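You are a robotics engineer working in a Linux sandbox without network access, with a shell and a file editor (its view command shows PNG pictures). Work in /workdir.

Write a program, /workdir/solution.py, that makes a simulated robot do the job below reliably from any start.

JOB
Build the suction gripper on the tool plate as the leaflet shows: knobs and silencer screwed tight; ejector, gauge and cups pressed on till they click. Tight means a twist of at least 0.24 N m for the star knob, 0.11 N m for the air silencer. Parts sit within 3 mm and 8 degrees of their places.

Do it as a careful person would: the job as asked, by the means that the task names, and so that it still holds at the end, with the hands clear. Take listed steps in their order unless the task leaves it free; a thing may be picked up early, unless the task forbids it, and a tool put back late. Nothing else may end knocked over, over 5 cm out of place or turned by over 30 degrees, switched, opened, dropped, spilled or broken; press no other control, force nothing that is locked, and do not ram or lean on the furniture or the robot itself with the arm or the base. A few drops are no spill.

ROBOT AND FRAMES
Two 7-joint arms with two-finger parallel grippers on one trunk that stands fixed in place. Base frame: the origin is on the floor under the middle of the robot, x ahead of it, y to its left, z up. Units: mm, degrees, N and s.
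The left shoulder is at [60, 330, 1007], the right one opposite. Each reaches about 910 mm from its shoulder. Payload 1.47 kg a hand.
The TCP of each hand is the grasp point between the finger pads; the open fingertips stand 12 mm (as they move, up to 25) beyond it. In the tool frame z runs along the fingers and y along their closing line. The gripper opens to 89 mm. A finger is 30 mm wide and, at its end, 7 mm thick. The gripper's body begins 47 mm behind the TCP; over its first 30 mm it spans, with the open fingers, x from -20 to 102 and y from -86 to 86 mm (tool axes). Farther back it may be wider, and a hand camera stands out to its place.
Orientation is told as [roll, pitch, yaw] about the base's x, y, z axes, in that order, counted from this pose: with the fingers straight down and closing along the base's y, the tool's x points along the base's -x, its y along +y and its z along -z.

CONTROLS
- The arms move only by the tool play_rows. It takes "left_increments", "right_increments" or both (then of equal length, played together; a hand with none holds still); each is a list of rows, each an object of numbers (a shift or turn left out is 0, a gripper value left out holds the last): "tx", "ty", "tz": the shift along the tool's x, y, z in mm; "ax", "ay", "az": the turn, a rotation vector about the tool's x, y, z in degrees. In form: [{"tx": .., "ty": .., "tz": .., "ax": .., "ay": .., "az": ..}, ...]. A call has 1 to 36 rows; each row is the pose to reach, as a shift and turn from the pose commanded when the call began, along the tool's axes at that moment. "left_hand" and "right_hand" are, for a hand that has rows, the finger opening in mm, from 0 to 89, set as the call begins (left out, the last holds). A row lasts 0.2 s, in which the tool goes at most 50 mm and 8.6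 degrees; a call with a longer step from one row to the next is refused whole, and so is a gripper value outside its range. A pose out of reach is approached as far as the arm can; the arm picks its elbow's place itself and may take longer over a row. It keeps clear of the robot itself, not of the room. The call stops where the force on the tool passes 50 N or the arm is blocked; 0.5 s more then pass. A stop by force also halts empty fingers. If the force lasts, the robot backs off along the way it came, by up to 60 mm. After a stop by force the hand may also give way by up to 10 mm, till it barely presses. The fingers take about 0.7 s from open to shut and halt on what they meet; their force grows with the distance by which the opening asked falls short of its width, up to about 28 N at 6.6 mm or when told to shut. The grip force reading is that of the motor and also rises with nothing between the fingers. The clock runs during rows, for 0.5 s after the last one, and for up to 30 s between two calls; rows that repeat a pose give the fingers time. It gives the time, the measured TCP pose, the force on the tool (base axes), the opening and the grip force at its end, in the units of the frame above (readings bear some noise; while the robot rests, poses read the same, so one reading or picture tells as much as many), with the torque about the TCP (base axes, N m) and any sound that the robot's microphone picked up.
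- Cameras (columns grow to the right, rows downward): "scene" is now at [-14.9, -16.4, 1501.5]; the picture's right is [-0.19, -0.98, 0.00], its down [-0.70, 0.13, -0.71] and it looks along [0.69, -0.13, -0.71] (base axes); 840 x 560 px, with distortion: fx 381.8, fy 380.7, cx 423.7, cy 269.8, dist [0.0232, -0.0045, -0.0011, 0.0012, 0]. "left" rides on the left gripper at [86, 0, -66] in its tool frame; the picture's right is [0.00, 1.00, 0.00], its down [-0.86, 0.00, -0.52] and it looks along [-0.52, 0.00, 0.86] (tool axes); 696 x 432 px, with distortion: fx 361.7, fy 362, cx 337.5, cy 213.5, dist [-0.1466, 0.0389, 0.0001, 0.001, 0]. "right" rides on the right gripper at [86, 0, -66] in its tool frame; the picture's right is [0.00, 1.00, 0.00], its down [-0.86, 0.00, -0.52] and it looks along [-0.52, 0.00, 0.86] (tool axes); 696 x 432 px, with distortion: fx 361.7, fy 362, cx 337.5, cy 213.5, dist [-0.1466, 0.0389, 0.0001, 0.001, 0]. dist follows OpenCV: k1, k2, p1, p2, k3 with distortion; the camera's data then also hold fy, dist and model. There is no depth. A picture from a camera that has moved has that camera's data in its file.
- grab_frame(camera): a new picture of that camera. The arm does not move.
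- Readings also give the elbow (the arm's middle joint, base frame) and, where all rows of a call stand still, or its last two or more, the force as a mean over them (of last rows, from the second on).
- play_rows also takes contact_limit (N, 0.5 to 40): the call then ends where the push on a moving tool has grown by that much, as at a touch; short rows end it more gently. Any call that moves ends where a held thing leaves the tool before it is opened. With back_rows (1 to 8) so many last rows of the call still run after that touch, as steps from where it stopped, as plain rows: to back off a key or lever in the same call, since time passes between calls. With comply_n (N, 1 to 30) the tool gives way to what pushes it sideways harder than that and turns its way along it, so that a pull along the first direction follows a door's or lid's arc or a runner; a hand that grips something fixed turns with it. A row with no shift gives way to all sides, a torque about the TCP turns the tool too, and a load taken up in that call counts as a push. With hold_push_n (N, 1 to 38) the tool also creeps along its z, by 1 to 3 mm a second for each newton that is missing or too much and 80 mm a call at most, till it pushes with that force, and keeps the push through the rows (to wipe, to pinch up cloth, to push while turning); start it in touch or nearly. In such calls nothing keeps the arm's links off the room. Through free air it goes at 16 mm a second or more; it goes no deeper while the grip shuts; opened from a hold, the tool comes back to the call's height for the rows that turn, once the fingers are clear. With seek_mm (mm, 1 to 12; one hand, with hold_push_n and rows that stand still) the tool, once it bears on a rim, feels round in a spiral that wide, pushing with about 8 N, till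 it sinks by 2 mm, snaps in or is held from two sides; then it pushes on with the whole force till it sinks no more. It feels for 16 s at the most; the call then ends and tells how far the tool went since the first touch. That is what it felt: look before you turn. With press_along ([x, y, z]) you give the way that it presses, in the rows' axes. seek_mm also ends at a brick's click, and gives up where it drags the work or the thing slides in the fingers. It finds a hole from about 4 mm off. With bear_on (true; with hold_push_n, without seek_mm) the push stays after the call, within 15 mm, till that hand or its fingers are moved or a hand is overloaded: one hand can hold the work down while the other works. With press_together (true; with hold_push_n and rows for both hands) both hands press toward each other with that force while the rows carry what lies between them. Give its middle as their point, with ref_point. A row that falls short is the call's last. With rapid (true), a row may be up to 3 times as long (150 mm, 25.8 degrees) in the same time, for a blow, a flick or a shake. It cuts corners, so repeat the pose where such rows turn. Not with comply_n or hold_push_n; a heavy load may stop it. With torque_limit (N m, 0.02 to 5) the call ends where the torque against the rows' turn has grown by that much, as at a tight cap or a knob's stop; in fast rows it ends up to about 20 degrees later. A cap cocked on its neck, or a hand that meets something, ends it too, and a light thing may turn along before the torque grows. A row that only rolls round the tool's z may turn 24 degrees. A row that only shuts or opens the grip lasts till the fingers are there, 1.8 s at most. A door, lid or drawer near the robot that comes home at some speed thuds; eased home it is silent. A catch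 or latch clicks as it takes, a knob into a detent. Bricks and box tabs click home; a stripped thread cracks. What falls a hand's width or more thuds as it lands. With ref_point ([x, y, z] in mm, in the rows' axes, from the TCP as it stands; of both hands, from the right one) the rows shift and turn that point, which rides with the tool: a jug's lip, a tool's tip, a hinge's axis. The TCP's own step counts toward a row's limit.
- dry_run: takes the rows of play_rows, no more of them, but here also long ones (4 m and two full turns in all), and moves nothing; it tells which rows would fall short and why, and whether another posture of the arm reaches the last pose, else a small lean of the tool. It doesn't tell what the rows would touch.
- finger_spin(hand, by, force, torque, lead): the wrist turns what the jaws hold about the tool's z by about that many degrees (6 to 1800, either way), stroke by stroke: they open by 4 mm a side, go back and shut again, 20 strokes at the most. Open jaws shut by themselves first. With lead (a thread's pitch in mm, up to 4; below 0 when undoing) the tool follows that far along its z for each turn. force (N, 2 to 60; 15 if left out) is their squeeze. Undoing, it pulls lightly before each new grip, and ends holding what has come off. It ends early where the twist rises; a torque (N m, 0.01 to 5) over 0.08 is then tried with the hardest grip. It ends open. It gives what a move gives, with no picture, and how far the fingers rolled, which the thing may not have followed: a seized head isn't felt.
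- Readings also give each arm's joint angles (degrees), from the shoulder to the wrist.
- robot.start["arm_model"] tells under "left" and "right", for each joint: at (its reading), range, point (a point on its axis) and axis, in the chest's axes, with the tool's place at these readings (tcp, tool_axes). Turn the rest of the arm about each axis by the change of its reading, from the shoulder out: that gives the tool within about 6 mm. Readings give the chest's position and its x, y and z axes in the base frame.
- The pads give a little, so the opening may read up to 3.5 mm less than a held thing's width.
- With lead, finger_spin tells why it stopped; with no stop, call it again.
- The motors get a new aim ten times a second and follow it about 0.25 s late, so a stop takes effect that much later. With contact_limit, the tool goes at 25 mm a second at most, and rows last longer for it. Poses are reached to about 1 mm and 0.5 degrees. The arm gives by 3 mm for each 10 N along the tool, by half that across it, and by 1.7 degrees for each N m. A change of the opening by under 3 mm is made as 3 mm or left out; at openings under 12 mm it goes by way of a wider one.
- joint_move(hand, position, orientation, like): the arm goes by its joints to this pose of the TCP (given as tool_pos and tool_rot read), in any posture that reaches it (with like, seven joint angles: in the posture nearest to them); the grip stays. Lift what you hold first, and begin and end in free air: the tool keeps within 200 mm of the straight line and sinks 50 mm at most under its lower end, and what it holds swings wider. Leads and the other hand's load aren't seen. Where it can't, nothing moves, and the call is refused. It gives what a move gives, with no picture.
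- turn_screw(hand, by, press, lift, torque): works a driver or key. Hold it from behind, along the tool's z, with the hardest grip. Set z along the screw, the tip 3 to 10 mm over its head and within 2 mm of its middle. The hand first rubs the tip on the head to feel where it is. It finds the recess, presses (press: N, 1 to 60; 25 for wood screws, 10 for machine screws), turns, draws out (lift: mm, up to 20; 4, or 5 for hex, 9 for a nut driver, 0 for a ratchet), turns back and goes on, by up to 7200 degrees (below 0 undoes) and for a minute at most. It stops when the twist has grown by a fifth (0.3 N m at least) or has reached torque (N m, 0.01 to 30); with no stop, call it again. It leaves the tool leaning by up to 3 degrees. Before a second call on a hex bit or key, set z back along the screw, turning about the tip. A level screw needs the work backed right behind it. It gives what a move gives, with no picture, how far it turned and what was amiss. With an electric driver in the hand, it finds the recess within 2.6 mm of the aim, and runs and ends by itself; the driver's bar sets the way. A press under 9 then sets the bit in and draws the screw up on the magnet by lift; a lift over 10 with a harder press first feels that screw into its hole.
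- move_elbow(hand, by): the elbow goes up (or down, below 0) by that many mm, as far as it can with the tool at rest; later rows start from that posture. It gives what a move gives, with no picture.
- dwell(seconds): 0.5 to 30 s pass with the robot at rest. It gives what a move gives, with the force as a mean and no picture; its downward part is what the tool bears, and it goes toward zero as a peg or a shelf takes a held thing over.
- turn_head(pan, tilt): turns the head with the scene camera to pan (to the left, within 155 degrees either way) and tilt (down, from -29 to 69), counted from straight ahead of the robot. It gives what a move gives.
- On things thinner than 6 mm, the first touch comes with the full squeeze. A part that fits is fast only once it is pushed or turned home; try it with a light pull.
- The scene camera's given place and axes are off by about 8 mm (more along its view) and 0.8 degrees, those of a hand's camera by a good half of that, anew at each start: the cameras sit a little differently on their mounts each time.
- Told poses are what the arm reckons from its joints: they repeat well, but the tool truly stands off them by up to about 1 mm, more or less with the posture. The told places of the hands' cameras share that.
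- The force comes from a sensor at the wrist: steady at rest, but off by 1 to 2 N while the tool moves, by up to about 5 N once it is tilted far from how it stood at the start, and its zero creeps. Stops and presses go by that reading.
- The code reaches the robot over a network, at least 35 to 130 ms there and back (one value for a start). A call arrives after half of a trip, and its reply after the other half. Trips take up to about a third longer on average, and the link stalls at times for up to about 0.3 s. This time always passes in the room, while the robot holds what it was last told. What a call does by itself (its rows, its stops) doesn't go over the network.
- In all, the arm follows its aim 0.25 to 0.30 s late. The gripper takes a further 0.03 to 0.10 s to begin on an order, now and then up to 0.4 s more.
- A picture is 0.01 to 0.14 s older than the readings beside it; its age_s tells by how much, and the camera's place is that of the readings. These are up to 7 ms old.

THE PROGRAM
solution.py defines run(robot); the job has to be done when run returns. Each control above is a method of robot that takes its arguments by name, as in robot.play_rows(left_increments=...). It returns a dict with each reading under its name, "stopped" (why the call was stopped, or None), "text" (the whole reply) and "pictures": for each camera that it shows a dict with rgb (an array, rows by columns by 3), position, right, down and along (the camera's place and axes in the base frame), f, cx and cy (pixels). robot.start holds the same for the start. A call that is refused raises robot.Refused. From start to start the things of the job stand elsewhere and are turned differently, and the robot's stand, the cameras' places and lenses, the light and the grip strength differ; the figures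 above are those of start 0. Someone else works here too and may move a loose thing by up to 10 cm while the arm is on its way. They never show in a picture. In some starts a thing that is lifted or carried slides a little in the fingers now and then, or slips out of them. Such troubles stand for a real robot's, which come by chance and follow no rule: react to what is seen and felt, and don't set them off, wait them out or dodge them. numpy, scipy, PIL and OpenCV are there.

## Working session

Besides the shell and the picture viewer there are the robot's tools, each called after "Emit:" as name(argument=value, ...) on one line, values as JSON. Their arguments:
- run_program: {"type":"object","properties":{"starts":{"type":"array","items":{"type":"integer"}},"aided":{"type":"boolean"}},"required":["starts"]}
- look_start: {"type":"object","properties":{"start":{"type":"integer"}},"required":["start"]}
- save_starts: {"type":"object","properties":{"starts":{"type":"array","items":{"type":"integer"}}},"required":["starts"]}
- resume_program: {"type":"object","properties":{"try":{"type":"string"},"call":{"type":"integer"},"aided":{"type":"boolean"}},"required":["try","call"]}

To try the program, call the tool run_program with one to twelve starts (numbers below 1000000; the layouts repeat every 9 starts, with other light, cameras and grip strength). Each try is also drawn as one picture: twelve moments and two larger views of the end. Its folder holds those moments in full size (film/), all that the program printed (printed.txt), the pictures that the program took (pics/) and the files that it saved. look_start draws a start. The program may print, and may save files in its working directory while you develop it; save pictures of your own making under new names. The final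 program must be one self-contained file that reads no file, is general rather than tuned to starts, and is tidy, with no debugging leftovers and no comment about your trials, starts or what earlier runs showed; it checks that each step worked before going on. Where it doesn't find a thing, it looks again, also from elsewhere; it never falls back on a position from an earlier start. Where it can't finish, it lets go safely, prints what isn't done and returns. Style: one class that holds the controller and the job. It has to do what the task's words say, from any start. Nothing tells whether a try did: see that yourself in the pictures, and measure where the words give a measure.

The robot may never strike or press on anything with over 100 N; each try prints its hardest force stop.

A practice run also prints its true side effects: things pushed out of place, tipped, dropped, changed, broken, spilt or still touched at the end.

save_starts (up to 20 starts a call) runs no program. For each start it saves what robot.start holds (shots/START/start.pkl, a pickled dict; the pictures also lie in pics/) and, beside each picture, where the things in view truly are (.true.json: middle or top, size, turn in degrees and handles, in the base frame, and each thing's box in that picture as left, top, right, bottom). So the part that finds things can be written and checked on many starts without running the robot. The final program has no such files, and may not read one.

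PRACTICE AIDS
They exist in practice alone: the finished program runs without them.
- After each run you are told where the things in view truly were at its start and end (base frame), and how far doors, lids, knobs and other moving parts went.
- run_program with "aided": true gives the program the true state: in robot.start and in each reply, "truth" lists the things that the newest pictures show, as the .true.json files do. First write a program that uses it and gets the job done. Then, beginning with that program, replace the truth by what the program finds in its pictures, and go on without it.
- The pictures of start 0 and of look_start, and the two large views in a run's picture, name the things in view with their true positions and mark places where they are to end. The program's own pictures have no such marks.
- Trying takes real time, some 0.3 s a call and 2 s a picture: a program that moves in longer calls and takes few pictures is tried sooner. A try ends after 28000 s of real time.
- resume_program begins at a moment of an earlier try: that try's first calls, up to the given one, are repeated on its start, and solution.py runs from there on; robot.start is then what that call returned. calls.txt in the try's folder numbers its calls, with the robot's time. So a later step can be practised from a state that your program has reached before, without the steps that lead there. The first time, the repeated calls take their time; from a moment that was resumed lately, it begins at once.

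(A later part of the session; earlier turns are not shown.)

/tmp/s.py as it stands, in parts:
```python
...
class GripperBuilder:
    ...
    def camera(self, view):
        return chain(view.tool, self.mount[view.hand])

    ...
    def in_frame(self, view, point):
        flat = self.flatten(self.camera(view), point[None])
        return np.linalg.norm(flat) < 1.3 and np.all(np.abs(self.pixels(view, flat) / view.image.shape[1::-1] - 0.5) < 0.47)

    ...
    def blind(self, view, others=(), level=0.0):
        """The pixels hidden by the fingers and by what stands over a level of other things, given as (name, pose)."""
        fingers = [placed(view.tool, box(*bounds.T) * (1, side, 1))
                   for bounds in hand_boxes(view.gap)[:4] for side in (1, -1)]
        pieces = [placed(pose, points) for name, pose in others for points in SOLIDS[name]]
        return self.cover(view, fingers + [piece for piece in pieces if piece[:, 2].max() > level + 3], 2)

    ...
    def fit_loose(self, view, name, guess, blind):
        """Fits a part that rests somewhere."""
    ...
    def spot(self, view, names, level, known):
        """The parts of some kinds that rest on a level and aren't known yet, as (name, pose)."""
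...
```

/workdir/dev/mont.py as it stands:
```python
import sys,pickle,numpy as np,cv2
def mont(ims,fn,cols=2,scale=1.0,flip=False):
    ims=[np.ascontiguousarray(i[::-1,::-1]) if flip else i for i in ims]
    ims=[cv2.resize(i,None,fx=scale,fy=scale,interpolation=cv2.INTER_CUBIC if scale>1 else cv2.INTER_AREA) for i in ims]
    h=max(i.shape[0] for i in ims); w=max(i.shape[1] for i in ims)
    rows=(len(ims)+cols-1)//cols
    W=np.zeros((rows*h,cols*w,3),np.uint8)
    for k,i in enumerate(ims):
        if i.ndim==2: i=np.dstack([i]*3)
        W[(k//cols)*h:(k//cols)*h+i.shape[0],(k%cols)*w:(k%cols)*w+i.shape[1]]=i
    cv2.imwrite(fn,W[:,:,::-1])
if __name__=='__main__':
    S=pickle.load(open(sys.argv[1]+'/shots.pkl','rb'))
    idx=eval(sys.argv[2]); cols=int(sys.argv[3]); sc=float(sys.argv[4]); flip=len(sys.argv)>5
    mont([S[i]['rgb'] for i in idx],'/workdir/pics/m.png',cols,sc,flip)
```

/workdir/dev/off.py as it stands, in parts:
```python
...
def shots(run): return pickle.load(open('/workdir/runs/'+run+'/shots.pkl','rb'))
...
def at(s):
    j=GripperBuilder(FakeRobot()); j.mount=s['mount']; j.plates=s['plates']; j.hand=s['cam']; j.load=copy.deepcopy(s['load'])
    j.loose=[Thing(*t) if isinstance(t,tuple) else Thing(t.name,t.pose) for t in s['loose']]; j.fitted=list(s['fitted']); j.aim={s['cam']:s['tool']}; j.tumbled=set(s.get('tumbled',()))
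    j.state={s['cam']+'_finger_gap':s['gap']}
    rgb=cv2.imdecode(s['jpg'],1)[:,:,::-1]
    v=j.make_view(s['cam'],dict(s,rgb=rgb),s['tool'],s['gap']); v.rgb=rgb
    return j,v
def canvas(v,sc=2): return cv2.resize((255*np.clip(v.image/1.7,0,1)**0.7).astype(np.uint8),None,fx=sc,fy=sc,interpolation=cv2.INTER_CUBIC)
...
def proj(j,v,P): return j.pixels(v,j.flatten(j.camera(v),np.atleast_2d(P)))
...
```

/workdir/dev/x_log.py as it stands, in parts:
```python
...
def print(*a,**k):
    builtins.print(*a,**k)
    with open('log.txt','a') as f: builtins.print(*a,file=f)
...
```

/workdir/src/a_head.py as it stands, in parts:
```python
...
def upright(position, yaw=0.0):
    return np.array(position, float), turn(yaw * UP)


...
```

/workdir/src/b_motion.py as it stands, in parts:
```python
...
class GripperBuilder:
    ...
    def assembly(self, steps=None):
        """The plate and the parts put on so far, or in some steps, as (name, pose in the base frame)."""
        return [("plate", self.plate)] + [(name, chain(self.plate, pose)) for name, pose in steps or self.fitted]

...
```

View /workdir/pics/m.png

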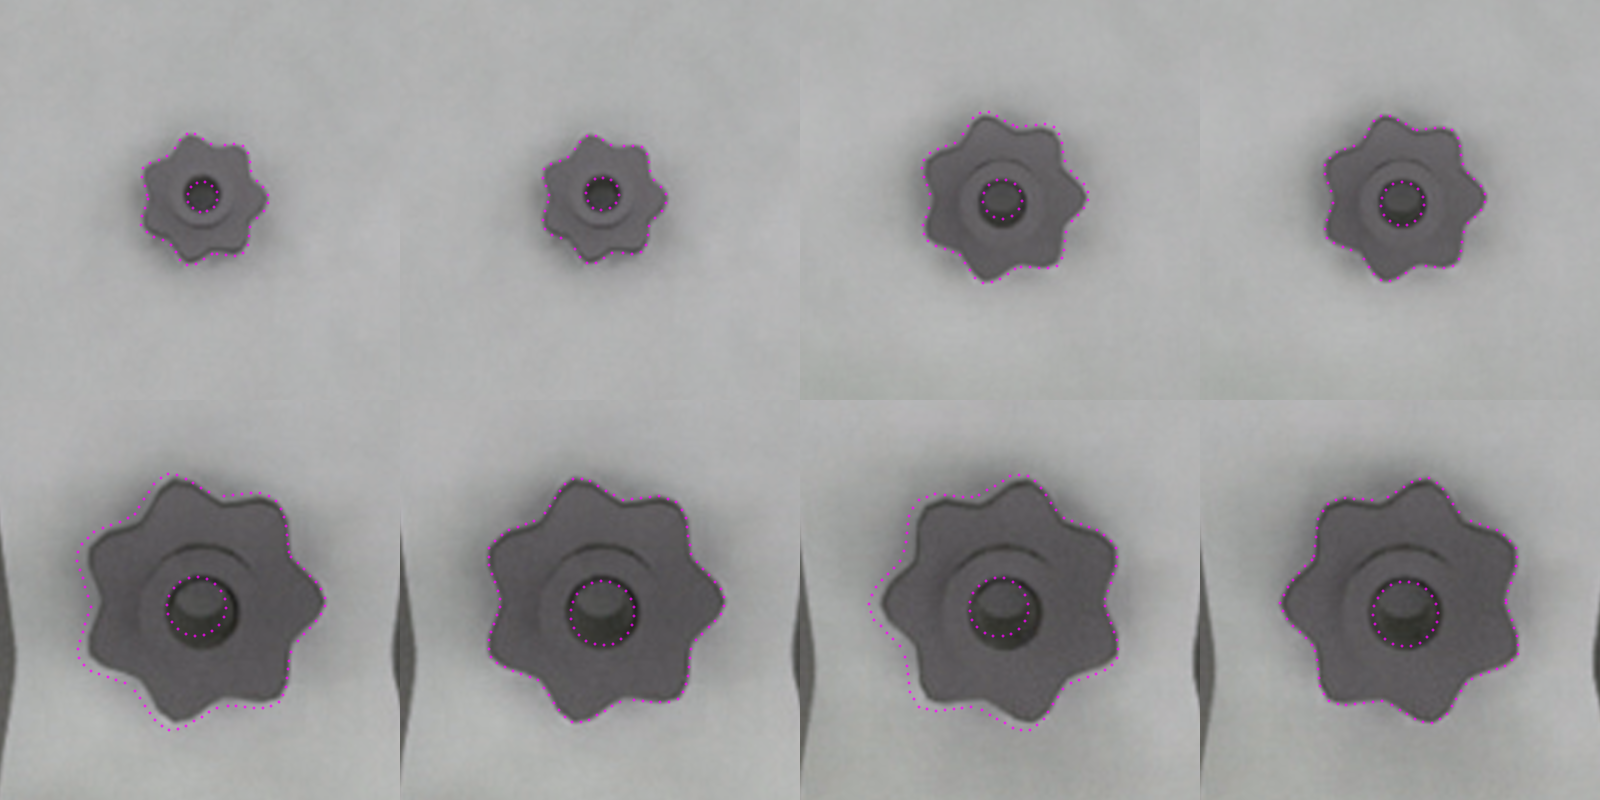

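```bash
cd /workdir; for s in 3 7; do echo "--- $s"; awk '/STEP 1 /,/STEP 3 /' runs/028_start$s/log.txt | cut -c1-190; done
```

```text
--- 3
  79   110 STEP 1 arm [70.  0.  0.]
  84   119   SHIFT cup (736.8 -155.8 739.7 y0 t0) right hd 50 tilt 30 room 12.0  #20
  94   133    grasp True gap 37.2
  94   133    set down (539.3 -490.7 739.7 y-50 t0)
  98   142      felt after 9.8 of 20.0 F [-0.6  0.1  0.6]
  99   143      felt after 1.1 of 10.0 F [-1.  -0.1  0.7]
 105   149   notice #22 0.2s +cup[ 539 -492] missing {}
 110   156   pick arm (735.2 249.0 740.2 y9 t0) left hd 9 tilt 25 room 29.4  #23
 121   169    load #25 [-0.5  0.3  0. ] bias -1.2 sup 1.00/151 gap 30.0  true [ 0.1 -1.   0.3] tilt 0
 124   174    load #26 [-0.1 -0.  -0. ] bias -1.2 sup 0.97/152 gap 30.0  true [-0.1 -0.7 -0.5] tilt 0
 124   174    measure #26 [ 0.6 -0.1  0. ] 0.2  hd -90
 129   182      lower [-0.2  0.3 10.1] F [-0.6  0.8 -2.3] gap 30.0
 131   189      lower [-0.2  0.1  0.1] F [-0.5  0.6 -1.8] gap 30.0
 131   189      SLID calls 2 rise 0.1
 136   195    arm at (-70.0 0.0 0.0 y-90 t0) #27 (-69.9 -0.1 0.0 y-90 t0) 0.93
 139   198    measure #28 [-0.2 -0.1  0. ] 0.2  hd -25
 146   207    measure #29 [ 0.  -0.2  0. ] 0.0  hd 25
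 155   224      lower [ 2.6  0.7 11. ] [-1.8  0.7  9. ] F [0.2 1.4 0.1] gap 8.0
 157   230      lower [1.7 0.7 1.2] [-1.1  1.1  0.2] F [-0.1  1.8  4.3] gap 8.0
 157   230      SLID calls 2 rise 0.7
 164   242    arm at (70.0 0.0 0.0 y-90 t0) #30 (70.7 0.5 -0.2 y-90 t0) 0.91
 164   242 == cp 2 real 229 cpu 12
 164   242 STEP 2 arm [-70.   0.   0.]
 167   245   SHIFT arm (701.7 125.6 740.2 y12 t0) left hd 12 tilt 45 room 5.8  #31
 176   256      felt after 23.8 of 45.0 F [ 0.7 -0.1 -0.3]
 177   257    grasp False gap 39.3
 178   258   PICK FAILED None 39.3
 182   263   SHIFT arm (702.7 125.1 740.2 y12 t0) left hd 32 tilt 15 room 8.1  #33
 192   275    grasp True gap 30.0
 192   275    set down (539.8 130.4 740.2 y0 t0)
 194   279    ! ['stopped in row 14 (left hand): the held thing left the tool; the commanded pose is now the measured one'] [542.1 130.5 787.2] by travel set_down
Trouble: a part slipped out of the fingers.
 199   284   notice #35 0.9s +arm[574 131] missing {}
 202   288   pick arm (573.3 131.3 740.2 y9 t0) left hd 9 tilt 25 room 35.9  #36
 213   301    load #38 [ 0.   0.4 -0. ] bias -1.2 sup 1.00/153 gap 30.0  true [-0.1 -0.6  0.3] tilt 0
 216   306    load #39 [-0.1  0.   0. ] bias -1.2 sup 1.00/154 gap 30.0  true [-0.7 -0.9 -0. ] tilt 0
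 216   306    measure #39 [0.6 0.2 0. ] 0.0  hd -90
 221   314      lower [ 0.3  0.  -0.1] F [ 0.  -0.6  2.2] gap 30.0
 226   321    arm at (-70.0 0.0 0.0 y-90 t0) #40 (-70.1 -0.1 -0.7 y-90 t0) 0.98
 226   321 == cp 3 real 309 cpu 17
 226   321 STEP 3 knob [70.  0. 16.]
--- 7
 168   238 STEP 1 arm [70.  0.  0.]
 171   244   pick arm (695.8 241.3 740.4 y2 t0) left hd 2 tilt 25 room 45.0  #42
 179   253    load #44 [-0.1  0.1  0. ] bias -1.0 sup 0.94/146 gap 30.0  true [0.3 0.2 0.1] tilt 0
 182   258    load #45 [-0.1  0.1  0. ] bias -1.0 sup 0.99/145 gap 30.0  true [ 0.   0.1 -0.4] tilt 0
 182   258    measure #45 [ 0.2 -0.3  0. ] 0.1  hd -90
 187   264      lower [-0.1 -0.5 16.2] F [-0.2  0.   1. ] gap 30.0
 199   301      SLID calls 12 rise 15.7
Trouble: the arm did not slide home.
 199   301    set down (695.8 241.4 740.4 y2 t0)
 203   308      felt after 9.8 of 20.0 F [ 0.  -0.6 -1.3]
 204   309      felt after 0.5 of 10.0 F [-0.1 -0.4 -1.5]
 210   315   notice #46 0.9s +arm[696 242] missing {'silencer': 1}
 213   319   pick arm (696.2 242.0 740.4 y2 t0) left hd 2 tilt 25 room 44.9  #47
 223   330    load #49 [-0.7  0.1  0. ] bias -0.9 sup 0.93/145 gap 30.0  true [0.4 0.3 0.1] tilt 0
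 226   335    load #50 [-0.1  0.1  0. ] bias -0.9 sup 0.97/144 gap 30.0  true [ 0.3  0.2 -0.7] tilt 0
 226   335    measure #50 [ 0.4 -0.6  0. ] 0.2  hd -90
 231   341      lower [ 0.5 -0.6 16. ] F [-0.6  1.1  0.3] gap 30.0
 233   348      lower [0.1 0.1 7.5] F [0.1 1.7 1.2] gap 30.0
 235   354      lower [-0.1  0.1  0.9] F [-0.6  1.9 -2. ] gap 30.0
 235   354      SLID calls 4 rise 0.9
 240   360    arm at (-70.0 0.0 0.0 y-90 t0) #51 (-69.5 -0.2 -1.8 y-90 t1) 0.84
 243   364    measure #52 [-0.1 -0.1  0. ] 0.1  hd -25
 248   370    measure #53 [ 0.1 -0.1  0. ] 0.0  hd 25
 255   384      lower [0.1 0.  9.1] [0.5 0.8 9.4] F [-0.4  1.  -2.4] gap 7.9
 257   390      lower [ 1.3 -0.   0.9] [0.7 0.9 0.4] F [-3.2 -0.6  2.5] gap 7.9
 257   390      SLID calls 2 rise 0.6
 264   401    arm at (70.0 0.0 0.0 y-90 t0) #54 (70.9 -0.2 -1.3 y-90 t0) 0.74
 264   401 == cp 2 real 409 cpu 29
 264   401 STEP 2 arm [-70.   0.   0.]
 267   404   SHIFT arm (713.0 120.0 740.4 y16 t0) left hd 16 tilt 45 room 4.2  #55
 276   415      felt after 21.9 of 45.0 F [-0.3 -1.6  1.3]
 277   416    grasp False gap 39.3
 278   417   PICK FAILED None 39.3
 282   420   notice #57 0.3s +silencer[893 187] missing {}
 282   420   SHIFT arm (713.2 119.9 740.4 y16 t0) left hd 16 tilt 45 room 4.4  #57
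 290   429      felt after 22.7 of 45.0 F [ 0.  -1.7  1. ]
 291   430    grasp False gap 38.9
 292   431   PICK FAILED None 38.9
 296   434   SHIFT arm (714.1 120.1 740.4 y16 t0) left hd 16 tilt 45 room 4.0  #59
 302   442      felt after 22.6 of 45.0 F [-0.4 -1.4  1.5]
 303   443    grasp False gap 38.9
 304   444   PICK FAILED None 38.9
 308   448   SHIFT arm (714.6 119.8 740.4 y16 t0) left hd 36 tilt 30 room -0.1  #61
 318   461    grasp True gap 30.0
 318   461    set down (539.9 150.5 740.4 y0 t0)
 322   467      felt after 9.8 of 20.0 F [-0.6 -0.8 -0.1]
 323   468      felt after 0.2 of 10.0 F [ 0.8 -0.9  1. ]
 329   474   notice #63 0.7s +arm[541 149] missing {}
 332   478   pick arm (541.5 149.5 740.4 y0 t0) left hd 0 tilt 25 room 56.2  #64
 340   487    load #66 [-0.1  0.1  0. ] bias -0.7 sup 1.00/145 gap 30.0  true [-0.  -0.6  0.1] tilt 0
 343   491    load #67 [-0.1 -0.   0. ] bias -0.7 sup 1.00/145 gap 30.0  true [0.6 0.2 0. ] tilt 0
 343   491    measure #67 [ 0.  -0.4  0. ] 0.1  hd -90
 348   498      lower [ 0.3  0.1 10.6] F [-1.   1.4 -2. ] gap 30.0
 350   505      lower [-0.1 -0.   0.2] F [-1.1  1.7 -1.8] gap 30.0
 350   505      SLID calls 2 rise 0.2
 355   511    arm at (-70.0 0.0 0.0 y-90 t0) #68 (-69.4 -0.5 -1.9 y-90 t0) 0.95
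 355   511 == cp 3 real 520 cpu 36
 355   511 STEP 3 knob [70.  0. 16.]
```

```bash
cd /workdir; python3 - <<'E'
import pickle,numpy as np
H=pickle.load(open('/workdir/runs/028_start7/hist.pkl','rb'))
for n,k,kw,r in H:
    if 185<=n<=199 or 229<=n<=235: print(n,len(kw.get('left_increments',[])),r['left_tool_pos'],r['left_tool_rot'],r['left_ft_force'],r['left_wrist_torque'],(r['stopped'] or '')[:50])
E
grep -h -B1 -A3 "SLID" runs/028_start*/log.txt | grep -E "lower|SLID" | awk '{ $1="";$2=""; print }' | cut -c1-110 | grep -B2 -E "SLID calls ([4-9]|1)" | head -70
```

```text
185 2 [639.8, -21.8, 846.5] [0.2, 24.8, 90.1] [-0.9, 0.9, -2.7] [-0.11, -0.13, 0.07] 
186 2 [639.8, -21.8, 846.4] [0.2, 24.8, 90.1] [-1.0, 1.0, -2.9] [-0.13, -0.15, 0.07] 
187 12 [639.9, -22.4, 832.3] [0.2, 24.9, 90.1] [-0.2, 0.0, 1.0] [0.01, -0.08, 0.07] stopped in row 7 (left hand): the force on the too
188 23 [640.3, -22.4, 832.3] [0.0, 25.0, 89.8] [-3.5, 3.0, 7.8] [-0.03, 0.03, 0.07] 
189 2 [640.3, -22.4, 832.3] [-0.1, 25.0, 89.7] [0.4, -1.4, 0.7] [-0.09, -0.12, 0.07] 
190 23 [640.8, -22.4, 832.4] [0.0, 25.0, 89.6] [-3.7, 3.0, 8.6] [0.11, 0.02, 0.03] 
191 2 [640.6, -22.3, 832.5] [-0.1, 25.0, 89.6] [0.4, -1.6, 1.0] [-0.07, -0.12, 0.05] 
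192 23 [640.7, -22.3, 832.4] [-0.1, 25.1, 89.3] [-3.1, 2.8, 8.4] [0.0, 0.04, -0.15] 
193 2 [640.4, -22.3, 832.4] [-0.2, 25.1, 89.6] [0.4, -1.9, 0.7] [-0.17, -0.13, 0.05] 
194 23 [640.7, -22.4, 832.4] [-0.3, 25.0, 89.5] [-2.6, 1.8, 8.1] [-0.2, 0.02, -0.14] 
195 2 [640.4, -22.3, 832.4] [-0.3, 25.0, 89.8] [0.0, -2.0, 0.9] [-0.09, -0.08, 0.02] 
196 23 [640.7, -22.4, 832.3] [0.0, 25.0, 89.3] [-1.7, 0.2, 8.5] [0.15, 0.0, -0.23] 
197 2 [640.5, -22.3, 832.4] [0.0, 25.0, 89.7] [0.2, -2.0, 1.1] [-0.28, -0.11, 0.05] 
198 23 [640.6, -22.2, 831.7] [0.1, 25.3, 89.5] [-2.6, 2.0, 7.6] [0.0, 0.04, -0.26] 
199 2 [640.6, -22.2, 831.8] [0.1, 25.3, 89.8] [-0.1, -0.1, -0.5] [-0.19, -0.09, -0.08] 
229 2 [639.8, -22.5, 846.2] [0.4, 24.9, 90.3] [-0.8, 1.2, -2.1] [0.0, -0.1, 0.05] 
230 2 [640.2, -23.0, 846.2] [0.0, 24.9, 90.0] [-0.9, 0.9, -2.7] [-0.09, -0.13, 0.05] 
231 11 [640.6, -23.2, 832.5] [-0.1, 24.8, 89.9] [-0.6, 1.1, 0.3] [-0.08, -0.11, -0.03] stopped in row 7 (left hand): the force on the too
232 23 [640.3, -22.4, 827.3] [0.0, 25.3, 89.6] [-0.8, 3.6, 2.0] [-0.18, -0.07, -0.1] 
233 5 [640.2, -22.2, 824.0] [0.0, 25.3, 89.7] [0.1, 1.7, 1.2] [-0.18, -0.08, -0.02] stopped in row 4 (left hand): the force on the too
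234 23 [640.1, -22.5, 818.4] [0.1, 24.9, 90.1] [-1.3, 3.9, -1.6] [-0.13, -0.07, 0.05] 
235 2 [640.0, -22.5, 817.4] [0.0, 24.9, 90.0] [-0.6, 1.9, -2.0] [-0.11, -0.1, 0.07] stopped in row 2 (left hand): the force on the too
  SLID calls 2 rise -0.8
  lower [-0.1 -0.5 16.2] F [-0.2 0. 1. ] gap 30.0
  SLID calls 12 rise 15.7
  lower [-0.1 0.1 0.9] F [-0.6 1.9 -2. ] gap 30.0
  SLID calls 4 rise 0.9
```

```bash
cd /workdir; grep -n -B8 -A8 "pop" runs/028_start6/log.txt | cut -c1-220; echo; awk '$1>=560 && $1<=720' runs/028_start1/log.txt | cut -c1-200 | head -70
```

```text
62- 422   765    screw 28 -0.09 -0.10 0.10 0.23 0.21 0.28 0.22 0.33 0.55 0.47
63- 424   767 == cp 5 real 782 cpu 19
64- 424   767 STEP 5 silencer [  0. -25.  26.]
65- 427   772   pick silencer (895.2 312.0 739.2 y0 t0) left hd 0 tilt 45 room 65.8  #47
66- 439   784    load #49 [0.5 0.5 0. ] bias 0.0 sup 0.70/53 gap 24.8 
67- 442   790    load #50 [-0.1 -0.4  0. ] bias 0.0 sup 0.66/53 gap 24.8 
68- 442   790    measure #50 [-0.2  0.2  0. ] 0.0  hd 8
69- 447   796      lower [ 0.5 -0.2  4.7] F [ 0.4  1.3 -0.9] gap 24.8
70: 488   899    ! ['heard: pop'] [707.7 -40.9 850.2] by screw_home put_on
71- 489   903    ! ['heard: snap'] [707.3 -45.  852.2] by screw_home put_on
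72- 496   910    screw 14 -0.15 -0.21 -0.19 -0.15 0.04 0.04 0.33 0.26 0.22 0.18
73- 498   912 == cp 6 real 930 cpu 20
74- 498   912 STEP 6 gauge [ 0. 29. 26.]
75- 501   917   pick gauge (726.5 395.7 739.2 y-156 t0) left hd 10 tilt 35 room 405.9  #51
76- 512   928    load #53 [0.2 0.5 0. ] bias 0.5 sup 0.97/86 gap 35.6 
77- 515   934    load #54 [0. 0. 0.] bias 0.5 sup 0.98/86 gap 35.6 
78- 515   934    measure #54 [-0.8  0.2  0. ] 0.1  hd 31

 562  1018    load #60 [0.1 0.1 0. ] bias 0.0 sup 0.79/71 gap 18.7  true [-0.7  0.5 -1. ] tilt 0
 562  1018    measure #60 [0.3 0.3 0. ] -0.1  hd 40
 567  1027      lower [ 0.6 -0.3  0. ] F [-1.8 -0.7  3.3] gap 18.7
 569  1030 == cp 10 real 1019 cpu 23
 569  1030 STEP 10 bush [-70. -97.  21.]
 572  1033   pick bush (638.0 -148.0 740.6 y0 t0) right hd 80 tilt 45 room 8.2 slant #61
 583  1046    load #63 [-0.  0.  0.] bias 0.0 sup 0.54/71 gap 18.7  true [-0.1  0.1 -0.6] tilt 0
 584  1047    ! ['stopped in row 3 (right hand): the held thing left the tool; the commanded pose is now the measured one'] [ 629.1 -199.   812.8] by handle fetch
 589  1054   notice #64 0.3s +bush[ 674 -141]t90 +spring[ 646 -217] -spring[ 639 -204] missing {}
 594  1063    ! ['right hand out of reach, approached as far as the arm can: row 1 (row 1: joint 5, 7 at its end (1 is at the shoulder); short by 12.0 mm and 1.0 degrees)'] [ 637.8 -197.7  930.4] by u
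 595  1067    SWING right [  15   11   -2  120  175   10 -175] [103 -46 -90 127  16  18 -77] [ 637.8 -197.7  930.4] [ 620.1 -194.7 1000.4] None by handle
 597  1069   SHIFT bush (666.1 -136.6 750.1 y-119 t90) right hd 61 tilt 60 room 0.7 slant #65
 604  1079    grasp True gap 16.1
 605  1080    ! ['stopped in row 3 (right hand): the held thing left the tool; the commanded pose is now the measured one'] [ 643.5 -194.9  797.8] by handle fetch
 610  1087   notice #67 0.3s +bush[ 625 -160] missing {}
 613  1090   pick bush (624.8 -160.6 740.6 y0 t0) right hd 30 tilt 45 room 11.1 slant #68
 621  1099    load #70 [-0.2 -0.7  0. ] bias 0.0 sup 0.75/71 gap 18.7  true [ 0.4  0.1 -0.6] tilt 0
 625  1104    load #71 [0.2 0.  0. ] bias 0.0 sup 0.69/70 gap 18.7  true [ 0.3  0.6 -0.3] tilt 0
 625  1104    measure #71 [-0.7  0.1  0. ] -0.1  hd 20
 627  1110      lower [ 0.  -0.1  0. ] F [-1.2 -0.8  4.3] gap 18.7
 629  1113 == cp 11 real 1098 cpu 27
 629  1113 STEP 11 spring [70. 97. 37.]
 632  1115   pick spring (645.3 -217.3 740.6 y0 t0) right hd 10 tilt 40 room 14.5  #72
 640  1124    load #74 [ 0.  -0.7  0. ] bias 0.0 sup 0.82/33 gap 16.3  true [ 0.6  0.9 -0.6] tilt 0
 645  1129    SWING right [ 132  -29  -96  107  117  -42 -127] [ 132  -29  -96  107  117  -42 -127] [ 600.  -218.3 1000.6] [ 600.  -218.4 1000.7] None by bring
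 645  1129    set down (645.4 -217.2 740.6 y0 t0)
 649  1136      felt after 9.8 of 20.0 F [-0.3 -0.7  0.7]
 650  1137      felt after 0.3 of 10.0 F [-0.3 -0.2  0.7]
 659  1150    SWING right [ 139  -36  -99   97  122  -53 -136] [ 17  -4  -6 130  -2  21   1] [ 600.  -225.  1000.6] [ 600.7 -225.2 1000. ] None by view_of
 664  1156   notice #76 0.2s +spring[ 646 -217] missing {}
 667  1159   pick spring (645.8 -217.0 740.6 y0 t0) right hd 10 tilt 40 room 14.9  #77
 675  1167    load #79 [ 0.1 -0.7  0. ] bias 0.0 sup 0.88/33 gap 16.3  true [ 0.   0.7 -0.6] tilt 0
 678  1173    load #80 [0.2 0.1 0. ] bias 0.0 sup 0.88/33 gap 16.3  true [-0.   1.1 -2.1] tilt 0
 678  1173    measure #80 [-0.4  0.5  0. ] 0.3  hd 30
 683  1181      lower [ 0.7 -0.2  1.2] F [-2.5 -1.3  4.6] gap 16.3
 685  1184 == cp 12 real 1170 cpu 29
 685  1184 STEP 12 spring [ 70. -97.  37.]
 688  1189   pick spring (629.2 -289.8 740.6 y0 t0) right hd 0 tilt 40 room 12.1  #81
 699  1201    load #83 [-0.2 -0.6 -0. ] bias 0.0 sup 0.94/35 gap 16.8  true [ 0.2  0.3 -0.6] tilt 0
 702  1205    load #84 [ 0.  -0.1 -0. ] bias 0.0 sup 1.00/34 gap 16.8  true [-0.   0.7 -1. ] tilt 0
 702  1205    measure #84 [0.1 0.4 0. ] 0.2  hd 10
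 704  1211      lower [ 0.6  0.2 -0.2] F [-1.2 -0.6  3.1] gap 16.8
 706  1213 == cp 13 real 1199 cpu 30
 706  1213 STEP 13 spring [-70.  97.  37.]
 709  1217   pick spring (648.6 -334.9 740.6 y0 t0) right hd 0 tilt 40 room 25.3  #85
 720  1229    load #87 [-0.  -0.7  0. ] bias 0.0 sup 0.71/34 gap 16.8  true [ 0.6  1.1 -0.6] tilt 0
```

```bash
cd /workdir; python3 - <<'E'
import pickle,numpy as np
H=pickle.load(open('/workdir/runs/028_start6/hist.pkl','rb'))
for n,k,kw,r in H:
    if 445<=n<=498 and k=='play_rows': print(n,len(kw.get('left_increments',[])),r['left_tool_pos'],r['left_tool_rot'],r['left_ft_force'],r['left_wrist_torque'],r['left_finger_gap'],np.round(r['left_joint angles']).astype(int),(r['stopped'] or '')[:30],[l for l in r['text'].split('\n') if 'heard' in l])
E
grep -l "pop" runs/0*/log.txt runs/0*/printed.txt 2>/dev/null
```

```text
445 2 [700.1, -46.1, 865.8] [0.0, 44.9, -171.2] [0.2, 1.9, -1.7] [-0.19, -0.13, -0.2] 24.8 [ 81  70 -65  84  43  26  31]  []
446 2 [700.8, -45.3, 866.2] [-0.6, 45.1, -171.6] [0.2, 1.9, -1.6] [-0.19, -0.11, -0.22] 24.8 [ 80  70 -65  84  42  27  31]  []
447 7 [701.0, -46.3, 854.8] [-0.4, 45.0, -171.4] [0.4, 1.3, -0.9] [-0.25, -0.1, -0.18] 24.8 [ 80  71 -65  84  44  26  30] stopped in row 6 (left hand):  []
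448 2 [701.0, -46.3, 854.8] [-0.3, 45.1, -171.5] [-0.8, 1.0, 2.9] [-0.27, -0.03, -0.18] 24.8 [ 80  71 -65  84  44  26  30]  []
449 10 [706.6, -35.8, 854.5] [-0.5, 45.3, 111.5] [-1.8, 1.8, 4.6] [-0.22, 0.11, -0.02] 24.8 [  6  47  26  86  38  23 -82]  []
450 14 [706.1, -43.7, 850.3] [0.3, 34.7, -171.4] [0.2, 1.4, -0.6] [-0.17, -0.03, -0.13] 34.4 [ 67  59 -47  78  23  31  37]  []
451 2 [705.9, -44.9, 850.1] [0.5, 34.7, -171.4] [1.1, -1.2, -0.8] [-0.22, -0.05, -0.13] 24.8 [ 67  59 -47  78  23  31  37]  []
452 10 [708.6, -40.6, 850.1] [0.3, 35.2, 111.8] [1.7, -2.0, 0.7] [0.0, -0.01, -0.01] 24.8 [ 15  48  15  78  26  32 -65]  []
453 13 [706.3, -43.8, 850.2] [-0.1, 34.9, -171.5] [-0.1, 1.6, -1.1] [-0.2, -0.11, -0.16] 34.7 [ 67  59 -48  78  24  32  37]  []
454 2 [706.2, -45.2, 850.3] [0.1, 34.9, -171.5] [0.8, -1.2, -1.0] [-0.22, -0.09, -0.15] 24.8 [ 67  59 -48  78  24  32  37]  []
455 10 [708.7, -40.7, 849.9] [0.1, 35.2, 111.5] [-0.6, 0.1, 0.7] [-0.06, -0.03, -0.01] 24.8 [ 15  48  14  78  27  32 -66]  []
456 13 [706.2, -44.1, 850.3] [0.0, 35.0, -171.4] [0.1, 1.2, -0.6] [-0.16, -0.04, -0.12] 34.7 [ 67  59 -47  78  22  31  38]  []
457 2 [706.2, -45.1, 850.2] [0.2, 35.0, -171.4] [0.4, -1.0, -0.6] [-0.23, -0.08, -0.12] 24.8 [ 67  59 -47  78  22  31  38]  []
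458 10 [708.5, -40.5, 850.0] [0.1, 35.4, 111.7] [1.4, -1.9, 1.1] [-0.05, -0.07, 0.02] 24.8 [ 15  48  15  78  26  32 -65]  []
459 13 [706.8, -43.6, 850.0] [0.3, 34.9, -171.0] [0.5, 1.6, -1.1] [-0.19, -0.06, -0.14] 34.7 [ 67  59 -48  78  24  32  37]  []
460 2 [706.4, -44.9, 850.8] [0.4, 35.0, -171.1] [0.4, -0.4, 0.0] [-0.23, -0.06, -0.17] 24.8 [ 67  59 -48  78  24  32  37]  []
461 10 [708.6, -41.0, 850.3] [0.2, 35.4, 111.6] [2.8, -3.0, 0.5] [-0.02, -0.05, -0.01] 24.8 [ 15  48  14  78  27  32 -66]  []
462 13 [706.4, -44.8, 851.3] [-0.1, 35.0, -171.5] [0.4, 1.5, -0.9] [-0.18, -0.04, -0.14] 34.7 [ 67  59 -47  78  22  32  38]  []
463 2 [706.6, -45.1, 850.6] [0.1, 35.1, -171.5] [1.8, -0.7, -0.7] [-0.22, -0.1, -0.15] 24.8 [ 67  59 -47  78  22  31  38]  []
464 10 [708.7, -41.4, 850.3] [0.1, 35.4, 111.5] [2.4, -2.5, 0.5] [-0.03, -0.08, 0.02] 24.8 [ 14  48  16  78  26  32 -65]  []
465 13 [706.8, -43.6, 850.4] [0.2, 34.8, -171.3] [0.4, 1.8, -0.9] [-0.19, -0.05, -0.15] 34.7 [ 66  58 -47  78  21  31  38]  []
466 2 [705.9, -45.1, 850.4] [0.2, 34.8, -171.4] [0.5, -1.1, -0.8] [-0.2, -0.08, -0.15] 24.8 [ 66  58 -47  78  21  31  38]  []
467 10 [708.7, -40.5, 850.4] [0.1, 35.0, 111.7] [-1.2, -0.2, 1.4] [0.0, -0.04, 0.02] 24.8 [ 14  48  16  78  24  32 -64]  []
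468 13 [705.9, -45.0, 850.4] [0.0, 35.1, -171.5] [0.4, 1.0, -0.9] [-0.13, -0.01, -0.12] 34.7 [ 67  59 -48  78  22  31  37]  []
469 2 [705.9, -45.4, 850.2] [0.1, 35.1, -171.5] [1.1, -1.0, -1.0] [-0.2, -0.1, -0.12] 24.8 [ 67  59 -48  78  22  31  37]  []
470 10 [708.7, -40.5, 850.1] [0.2, 35.1, 111.7] [-0.1, -0.1, 0.5] [-0.03, -0.07, -0.01] 24.8 [ 14  48  16  78  25  32 -64]  []
471 13 [706.5, -44.2, 850.0] [0.1, 35.0, -171.4] [-0.3, 1.2, -0.8] [-0.14, -0.11, -0.12] 34.7 [ 66  58 -46  78  20  31  38]  []
472 2 [706.4, -45.1, 850.0] [0.2, 35.0, -171.4] [0.0, -0.9, -0.9] [-0.19, -0.13, -0.17] 24.8 [ 66  58 -46  78  20  31  38]  []
473 10 [708.8, -41.1, 849.6] [0.1, 35.4, 111.5] [0.0, -1.9, 1.7] [0.02, -0.08, 0.0] 24.8 [ 13  48  18  78  23  31 -64]  []
474 13 [706.8, -44.3, 850.3] [0.0, 34.8, -171.5] [0.3, 1.3, -0.9] [-0.16, -0.05, -0.12] 34.7 [ 66  59 -47  78  22  31  38]  []
475 2 [706.5, -45.1, 850.4] [0.2, 34.8, -171.5] [0.6, -0.9, -1.0] [-0.24, -0.08, -0.16] 24.8 [ 66  59 -47  78  22  31  38]  []
476 10 [708.8, -41.1, 850.2] [0.2, 35.1, 111.6] [-0.5, -2.3, 1.7] [0.07, -0.11, 0.02] 24.8 [ 14  48  16  78  24  32 -64]  []
477 13 [706.1, -44.2, 850.1] [0.2, 34.8, -171.5] [0.1, 1.5, -0.8] [-0.19, -0.07, -0.14] 34.4 [ 66  58 -46  79  20  31  38]  []
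478 2 [706.0, -45.2, 850.3] [0.3, 34.8, -171.5] [0.1, -0.4, -0.7] [-0.24, -0.09, -0.15] 24.8 [ 66  58 -46  78  20  31  38]  []
479 10 [708.7, -40.9, 850.2] [0.3, 35.0, 111.4] [-1.3, -0.6, 1.6] [-0.04, -0.06, 0.03] 24.8 [ 14  49  17  78  23  32 -64]  []
480 13 [706.1, -44.1, 850.8] [-0.1, 34.9, -171.5] [0.2, 1.7, -1.0] [-0.19, -0.09, -0.14] 34.4 [ 66  58 -46  78  20  31  39]  []
481 2 [705.8, -45.3, 850.7] [0.0, 34.9, -171.5] [0.2, -0.8, -1.0] [-0.24, -0.1, -0.17] 24.8 [ 66  58 -46  78  20  31  39]  []
482 10 [708.7, -40.5, 850.5] [0.0, 35.0, 111.4] [-0.7, -0.1, 0.9] [-0.06, -0.07, 0.02] 24.8 [ 13  48  18  78  22  32 -63]  []
483 13 [707.4, -43.6, 850.9] [0.3, 34.8, -171.0] [0.1, 2.5, -0.6] [-0.28, -0.07, -0.2] 34.4 [ 66  58 -46  78  21  31  38]  []
484 2 [706.7, -45.1, 851.0] [0.3, 34.8, -171.2] [0.0, 0.4, -0.8] [-0.18, -0.13, -0.16] 24.8 [ 66  58 -46  78  21  31  38]  []
485 10 [708.7, -41.3, 850.5] [0.1, 35.2, 111.4] [1.7, -1.3, 0.7] [-0.04, 0.0, 0.01] 24.8 [ 14  48  17  78  24  32 -64]  []
486 13 [706.0, -45.2, 850.1] [-0.1, 34.9, -171.6] [-0.4, 1.9, -1.1] [-0.23, -0.14, -0.18] 34.4 [ 66  58 -46  78  20  31  39]  []
487 2 [706.1, -45.3, 850.4] [-0.2, 35.0, -171.6] [0.2, 1.2, -0.6] [-0.2, -0.1, -0.15] 24.8 [ 66  58 -46  78  20  31  39]  []
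488 10 [707.7, -40.9, 850.2] [-0.2, 35.2, 124.4] [0.1, 0.5, 0.2] [-0.02, -0.08, -0.05] 24.8 [ 19  45  12  84  24  22 -50] stopped in row 10 (left hand): ['heard: pop']
489 13 [707.3, -45.0, 852.2] [-0.2, 35.1, -171.3] [0.2, 1.7, -0.8] [-0.18, -0.07, -0.14] 34.4 [ 66  58 -46  78  19  32  40]  ['heard: snap']
490 2 [706.8, -44.8, 851.3] [-0.2, 35.0, -171.4] [-1.2, 2.0, -0.4] [-0.11, -0.08, -0.12] 24.8 [ 66  58 -46  78  19  32  40]  []
491 2 [706.8, -44.7, 851.3] [-0.3, 35.0, -173.9] [0.2, 3.3, -1.0] [-0.17, -0.09, 0.05] 24.8 [ 65  57 -44  79  19  30  37]  []
492 2 [706.7, -44.5, 851.3] [-0.3, 35.0, -177.0] [0.0, 3.6, -0.8] [-0.15, -0.08, 0.05] 24.8 [ 64  56 -42  81  19  27  33]  []
493 2 [706.7, -44.3, 851.3] [-0.3, 35.1, -179.5] [0.4, 2.1, -0.9] [-0.19, -0.16, 0.34] 24.8 [ 63  54 -41  82  19  25  30]  []
494 2 [706.0, -44.3, 851.2] [-0.3, 35.0, 177.2] [-2.4, 3.2, 0.3] [-0.2, -0.05, 0.27] 24.8 [ 62  53 -38  84  19  23  25]  []
495 2 [705.6, -44.0, 851.2] [-0.3, 34.8, 174.1] [-3.4, 3.4, 0.0] [-0.16, -0.05, 0.24] 24.8 [ 60  51 -36  85  19  21  21]  []
496 2 [706.1, -43.8, 851.2] [-0.3, 34.8, 171.3] [-3.0, 2.9, -0.1] [-0.24, 0.0, 0.19] 24.8 [ 58  50 -33  86  19  20  17]  []
497 2 [707.3, -44.3, 850.9] [-0.2, 34.8, 170.8] [0.1, 1.4, -0.6] [-0.17, -0.05, -0.13] 34.4 [ 58  50 -33  86  19  19  16]  []
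498 3 [707.0, -44.2, 901.3] [-0.2, 34.8, 170.8] [-0.1, 1.5, -0.8] [-0.19, -0.1, -0.14] 34.4 [ 60  46 -36  84  19  25  16]  []
runs/028_start6/log.txt
```

```bash
cd /workdir; grep -h "   screw" runs/02[68]_start*/log.txt | cut -c12-100 | sort -k2 -n; grep -h "heard" runs/02[4-8]_start*/log.txt | sed 's/.*heard: \([a-z, ]*\).*by \(.*\)/\1 \2/' | sort | uniq -c;  grep -h "   press" runs/028_start[13]/log.txt | cut -c12-150
```

```text
   screw 14 -0.02 -0.04 -0.02 0.02 0.00 -0.01 0.19 0.26 0.48 0.41
   screw 14 -0.05 -0.03 -0.05 -0.04 -0.06 -0.08 0.12 0.16 0.15 0.34
   screw 14 -0.15 -0.21 -0.19 -0.15 0.04 0.04 0.33 0.26 0.22 0.18
   screw 14 0.01 -0.04 0.02 0.01 0.04 0.20 0.41 0.40 0.40 0.28
   screw 14 0.01 0.01 0.03 0.01 0.01 0.02 0.42 0.45 0.51 0.46
   screw 14 0.04 0.05 0.00 0.01 -0.01 0.15 0.20 0.20 0.45 0.41
   screw 14 0.07 0.06 0.08 0.07 0.04 0.06 0.40 0.47 0.58 0.58
   screw 14 0.07 0.06 0.10 0.04 0.09 0.06 0.60 0.50 0.45 0.27
   screw 14 0.07 0.07 0.05 0.06 0.06 0.24 0.26 0.41 0.49 0.55
   screw 28 -0.04 -0.10 -0.10 -0.06 0.33 0.18 0.28 -0.01 0.40 0.31
   screw 28 -0.07 -0.09 -0.03 -0.04 0.25 0.18 0.30 0.47 0.66 0.58
   screw 28 -0.09 -0.10 0.10 0.23 0.21 0.28 0.22 0.33 0.55 0.47
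   screw 28 0.02 0.02 0.41 0.29 0.30 0.36 0.29 0.53 0.77 0.65
   screw 28 0.06 0.08 0.05 0.32 0.21 0.35 0.47 0.59 0.59 0.47
   screw 29 -0.00 -0.03 -0.02 -0.02 -0.01 0.33 0.41 0.28 0.35 0.60
   screw 29 -0.01 0.02 0.03 0.02 0.42 0.59 0.23 0.43 0.23 0.68
   screw 29 -0.07 -0.02 -0.06 -0.03 0.23 0.37 0.11 0.46 0.51 0.68
   screw 29 -0.07 -0.04 0.16 0.22 0.34 0.24 0.13 0.57 0.71 0.49
   screw 29 -0.15 -0.17 -0.15 0.32 -0.02 -0.08 0.15 0.24 0.32 0.54
   screw 29 0.01 -0.01 -0.01 0.43 0.31 0.40 0.28 0.15 0.37 0.58
   screw 29 0.01 0.01 -0.00 0.02 -0.01 0.30 0.35 0.58 0.45 0.53
   screw 29 0.01 0.03 -0.00 0.02 0.58 0.46 0.55 0.36 0.29 0.55
   screw 29 0.02 0.03 0.26 0.35 0.56 0.48 0.35 0.20 0.58 0.55
   screw 29 0.03 -0.01 -0.00 0.04 0.04 0.01 0.36 0.65 0.47 0.49
   screw 29 0.03 0.01 0.03 0.39 0.28 0.38 0.31 0.59 0.35 0.80
   screw 29 0.05 0.06 0.02 0.07 0.04 0.07 0.59 0.60 0.58 0.48
   screw 29 0.07 0.08 0.08 0.08 0.47 0.46 0.34 0.52 0.22 0.59
   screw 29 0.08 0.08 0.09 0.08 0.10 0.49 0.69 0.36 0.62 0.53
   screw 29 0.09 0.08 0.08 0.35 0.50 0.27 0.35 0.45 0.55 0.45
   screw 30 0.42 0.59 0.43 0.42 0.25 0.42 0.12 0.28 0.29 0.76
   screw 33 -0.09 0.02 -0.08 -0.02 0.26 0.29 0.26 0.43 0.48 0.71
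   screw 36 0.00 0.04 -0.01 0.25 0.30 0.31 0.39 0.67 0.65 0.69
      1 pop screw_home put_on
     58 snap push push
      1 snap screw_home put_on
      3 thud let_go recover
   press 6/1.4 10/1.4 13/1.3 17/1.2 21/1.1 24/0.0 rise 0.1
   press 6/1.2 9/1.1 14/1.0 17/0.9 21/-0.2 rise -0.1
   press 0/5.8 0/1.7 3/0.9 6/0.8 9/0.9 11/0.7 14/0.6 17/0.6 18/-0.3 rise -0.3
   press 8/0.8 11/0.8 13/0.7 16/0.6 19/-0.2 rise -0.3
   press 5/10.1 8/10.0 12/10.0 14/10.1 17/9.7 20/9.6 14/-0.9 rise -1.0
   press 5/9.9 8/9.7 3/1.9 8/1.6 11/1.1 14/1.0 18/0.2 rise 0.2
   press 6/1.2 10/1.1 15/1.0 18/0.7 21/0.6 25/-0.5 rise -0.4
   press 4/9.2 -1/1.5 3/1.1 7/1.0 10/0.9 13/0.8 18/0.8 20/-0.1 rise -0.1
   press 4/9.9 7/9.8 10/9.9 3/-0.7 rise -0.6
   press 7/1.2 11/1.2 13/1.1 17/0.9 19/0.1 rise 0.1
   press 5/10.9 8/10.7 11/10.4 14/10.1 17/9.9 20/9.6 13/-1.3 rise -1.2
   press 6/0.9 10/0.8 16/0.7 18/-0.5 rise -0.5
```

```bash
cd /workdir; head -40 runs/028_start7/log.txt | cut -c1-260; cat > dev/t37.py <<'E'
from off import *
S=shots('028_start7'); ims=[]
for i,s in enumerate(S[:58]):
    if s['cam']!='left' or 'left' not in s['plates']: continue
    j,v=at(s); P=np.array([893,187,779.])
    if j.in_frame(v,P):
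        c=proj(j,v,P)[0]; im=canvas(v,2); im=cv2.getRectSubPix(im,(300,300),tuple(map(float,c*2))); cv2.putText(im,str(i),(3,16),0,0.55,(255,0,255),2); ims.append(im)
        f=j.fit_loose(v,'silencer',upright([893,187,740]),j.blind(v)); print(i,j.camera(v)[0],f.pose[0],'%.2f'%f.support,f.seen,[n for n,p in j.spot(v,['silencer'],j.bench,j.assembly())])
mont(ims,'/workdir/pics/m.png',6,1)
E
cd dev; python3 t37.py
```

```text
   1     4    SWING left [  20   -1    6  110    0   71 -153] [ -4 -14   2 137   4  26  -5] [ 480.3  116.3 1016. ] [ 559.9  350.  1009.5] None by run
   2     7    SWING right [  77  -37  -45  125  -26   84 -138] [ -1 -14  -1 137   2  26  -4] [ 403.3 -226.6 1049.2] [ 560.4 -350.  1009.9] None by run
  12    21 cal right 5 0.14 (709.6 -19.8 785.1 y0 t0)
  15    25   notice #5 0.5s +cup[ 687 -273] +cup[ 700 -368] +cup[ 704 -203] +cup[ 773 -221] +bush[ 638 -168] missing 
  18    28   notice #6 0.3s +bush[ 524 -280] +bush[ 560 -352] +spring[ 567 -309] +spring[ 575 -204] +spring[ 601 -254] +spring[ 725 -135] missing 
  21    31   notice #7 0.7s +bush[ 570 -157] missing 
  33    47 cal left 5 0.17 (709.8 -19.6 785.4 y-0 t0)
  36    51   notice #13 0.8s +gauge[827 396] +arm[696 241] +arm[719 121] +ejector[688 340] missing {'knob': 2, 'silencer': 1}
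  39    54   notice #14 0.8s +knob[598 329] missing {'knob': 1, 'silencer': 1}
  42    58   notice #15 1.1s +knob[584 390] missing {'silencer': 1}
  42    58 == cp 0 real 56 cpu 7
  42    58 STEP 0 ejector [0. 0. 0.]
  86   116    SWING right [-21 -10  41 148 -42 -20  40] [-40 -34  71 143 -28   3  69] [ 509.6  -59.8 1000.1] [509.9 -60.6 999.9] None by survey
  94   132    SWING right [-91 -35  80 133 -70 -38  85] [ 99 -35 -86 134  17   5 -63] [ 600.  -209.8 1000.1] [ 620.2 -209.8  999.3] None by survey
 122   176    SWING left [-41  35 100 135  69 -42 -82] [-43 -34  78 138 -27   7  72] [ 509.8   20.4 1000.4] [ 510.2   20.4 1001.2] None by survey
 130   191    SWING left [-88 -33  82 131 -71 -36  87] [-74  40  86 133 -26   1 -24] [ 600.   170.4 1000.4] [620.  170.5 999.9] None by survey
 135   198   pick ejector (687.7 340.5 740.4 y-77 t0) left hd -77 tilt 40 room 29.1  #38
 146   210    load #40 [-0.1 -0.1  0. ] bias -1.5 sup 0.87/208 gap 28.1 
 149   216    load #41 [ 0.1 -0.1 -0. ] bias -1.5 sup 0.87/209 gap 28.1 
 149   216    measure #41 [-0.2  0.1  0. ] -0.0  hd -90
 154   222      lower [ 0.3 -0.3  0.9] F [-1.9  1.7  4.4] gap 28.1
 159   228    ! ['heard: snap'] [709.8 -13.4 822.2] by push push
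 166   236    press 9/0.8 14/0.7 17/0.6 21/0.5 24/-0.3 rise -0.2
 168   238 == cp 1 real 214 cpu 23
 168   238 STEP 1 arm [70.  0.  0.]
 171   244   pick arm (695.8 241.3 740.4 y2 t0) left hd 2 tilt 25 room 45.0  #42
 179   253    load #44 [-0.1  0.1  0. ] bias -1.0 sup 0.94/146 gap 30.0  true [0.3 0.2 0.1] tilt 0
 182   258    load #45 [-0.1  0.1  0. ] bias -1.0 sup 0.99/145 gap 30.0  true [ 0.   0.1 -0.4] tilt 0
 182   258    measure #45 [ 0.2 -0.3  0. ] 0.1  hd -90
 187   264      lower [-0.1 -0.5 16.2] F [-0.2  0.   1. ] gap 30.0
 199   301      SLID calls 12 rise 15.7
Trouble: the arm did not slide home.
 199   301    set down (695.8 241.4 740.4 y2 t0)
 203   308      felt after 9.8 of 20.0 F [ 0.  -0.6 -1.3]
 204   309      felt after 0.5 of 10.0 F [-0.1 -0.4 -1.5]
 210   315   notice #46 0.9s +arm[696 242] missing {'silencer': 1}
 213   319   pick arm (696.2 242.0 740.4 y2 t0) left hd 2 tilt 25 room 44.9  #47
 223   330    load #49 [-0.7  0.1  0. ] bias -0.9 sup 0.93/145 gap 30.0  true [0.4 0.3 0.1] tilt 0
 226   335    load #50 [-0.1  0.1  0. ] bias -0.9 sup 0.97/144 gap 30.0  true [ 0.3  0.2 -0.7] tilt 0
 226   335    measure #50 [ 0.4 -0.6  0. ] 0.2  hd -90
13 [ 795.99  262.76 1084.96] [893.94 186.46 740.  ] 1.00 28 []
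16 [ 796.08  263.35 1084.07] [893.87 187.2  740.  ] 1.00 28 []
30 [ 705.97   42.85 1084.56] [894.21 187.15 740.  ] 1.00 28 []
31 [ 826.07  163.15 1084.16] [893.97 186.92 740.  ] 1.00 28 []
34 [ 766.25  432.45 1084.  ] [893.84 186.46 740.  ] 1.00 28 []
35 [690.81 184.94 980.8 ] [892.9  186.28 740.  ] 1.00 42 []
36 [ 506.82   22.8  1071.5 ] [894.3  187.16 740.  ] 1.00 18 []
37 [ 768.98  174.85 1000.88] [893.38 186.58 740.  ] 1.00 37 ['silencer']
54 [ 712.09  -15.5  1056.69] [893.99 186.59 740.  ] 1.00 31 []
55 [725.62 122.3  961.  ] [893.38 186.74 740.  ] 1.00 38 []
```

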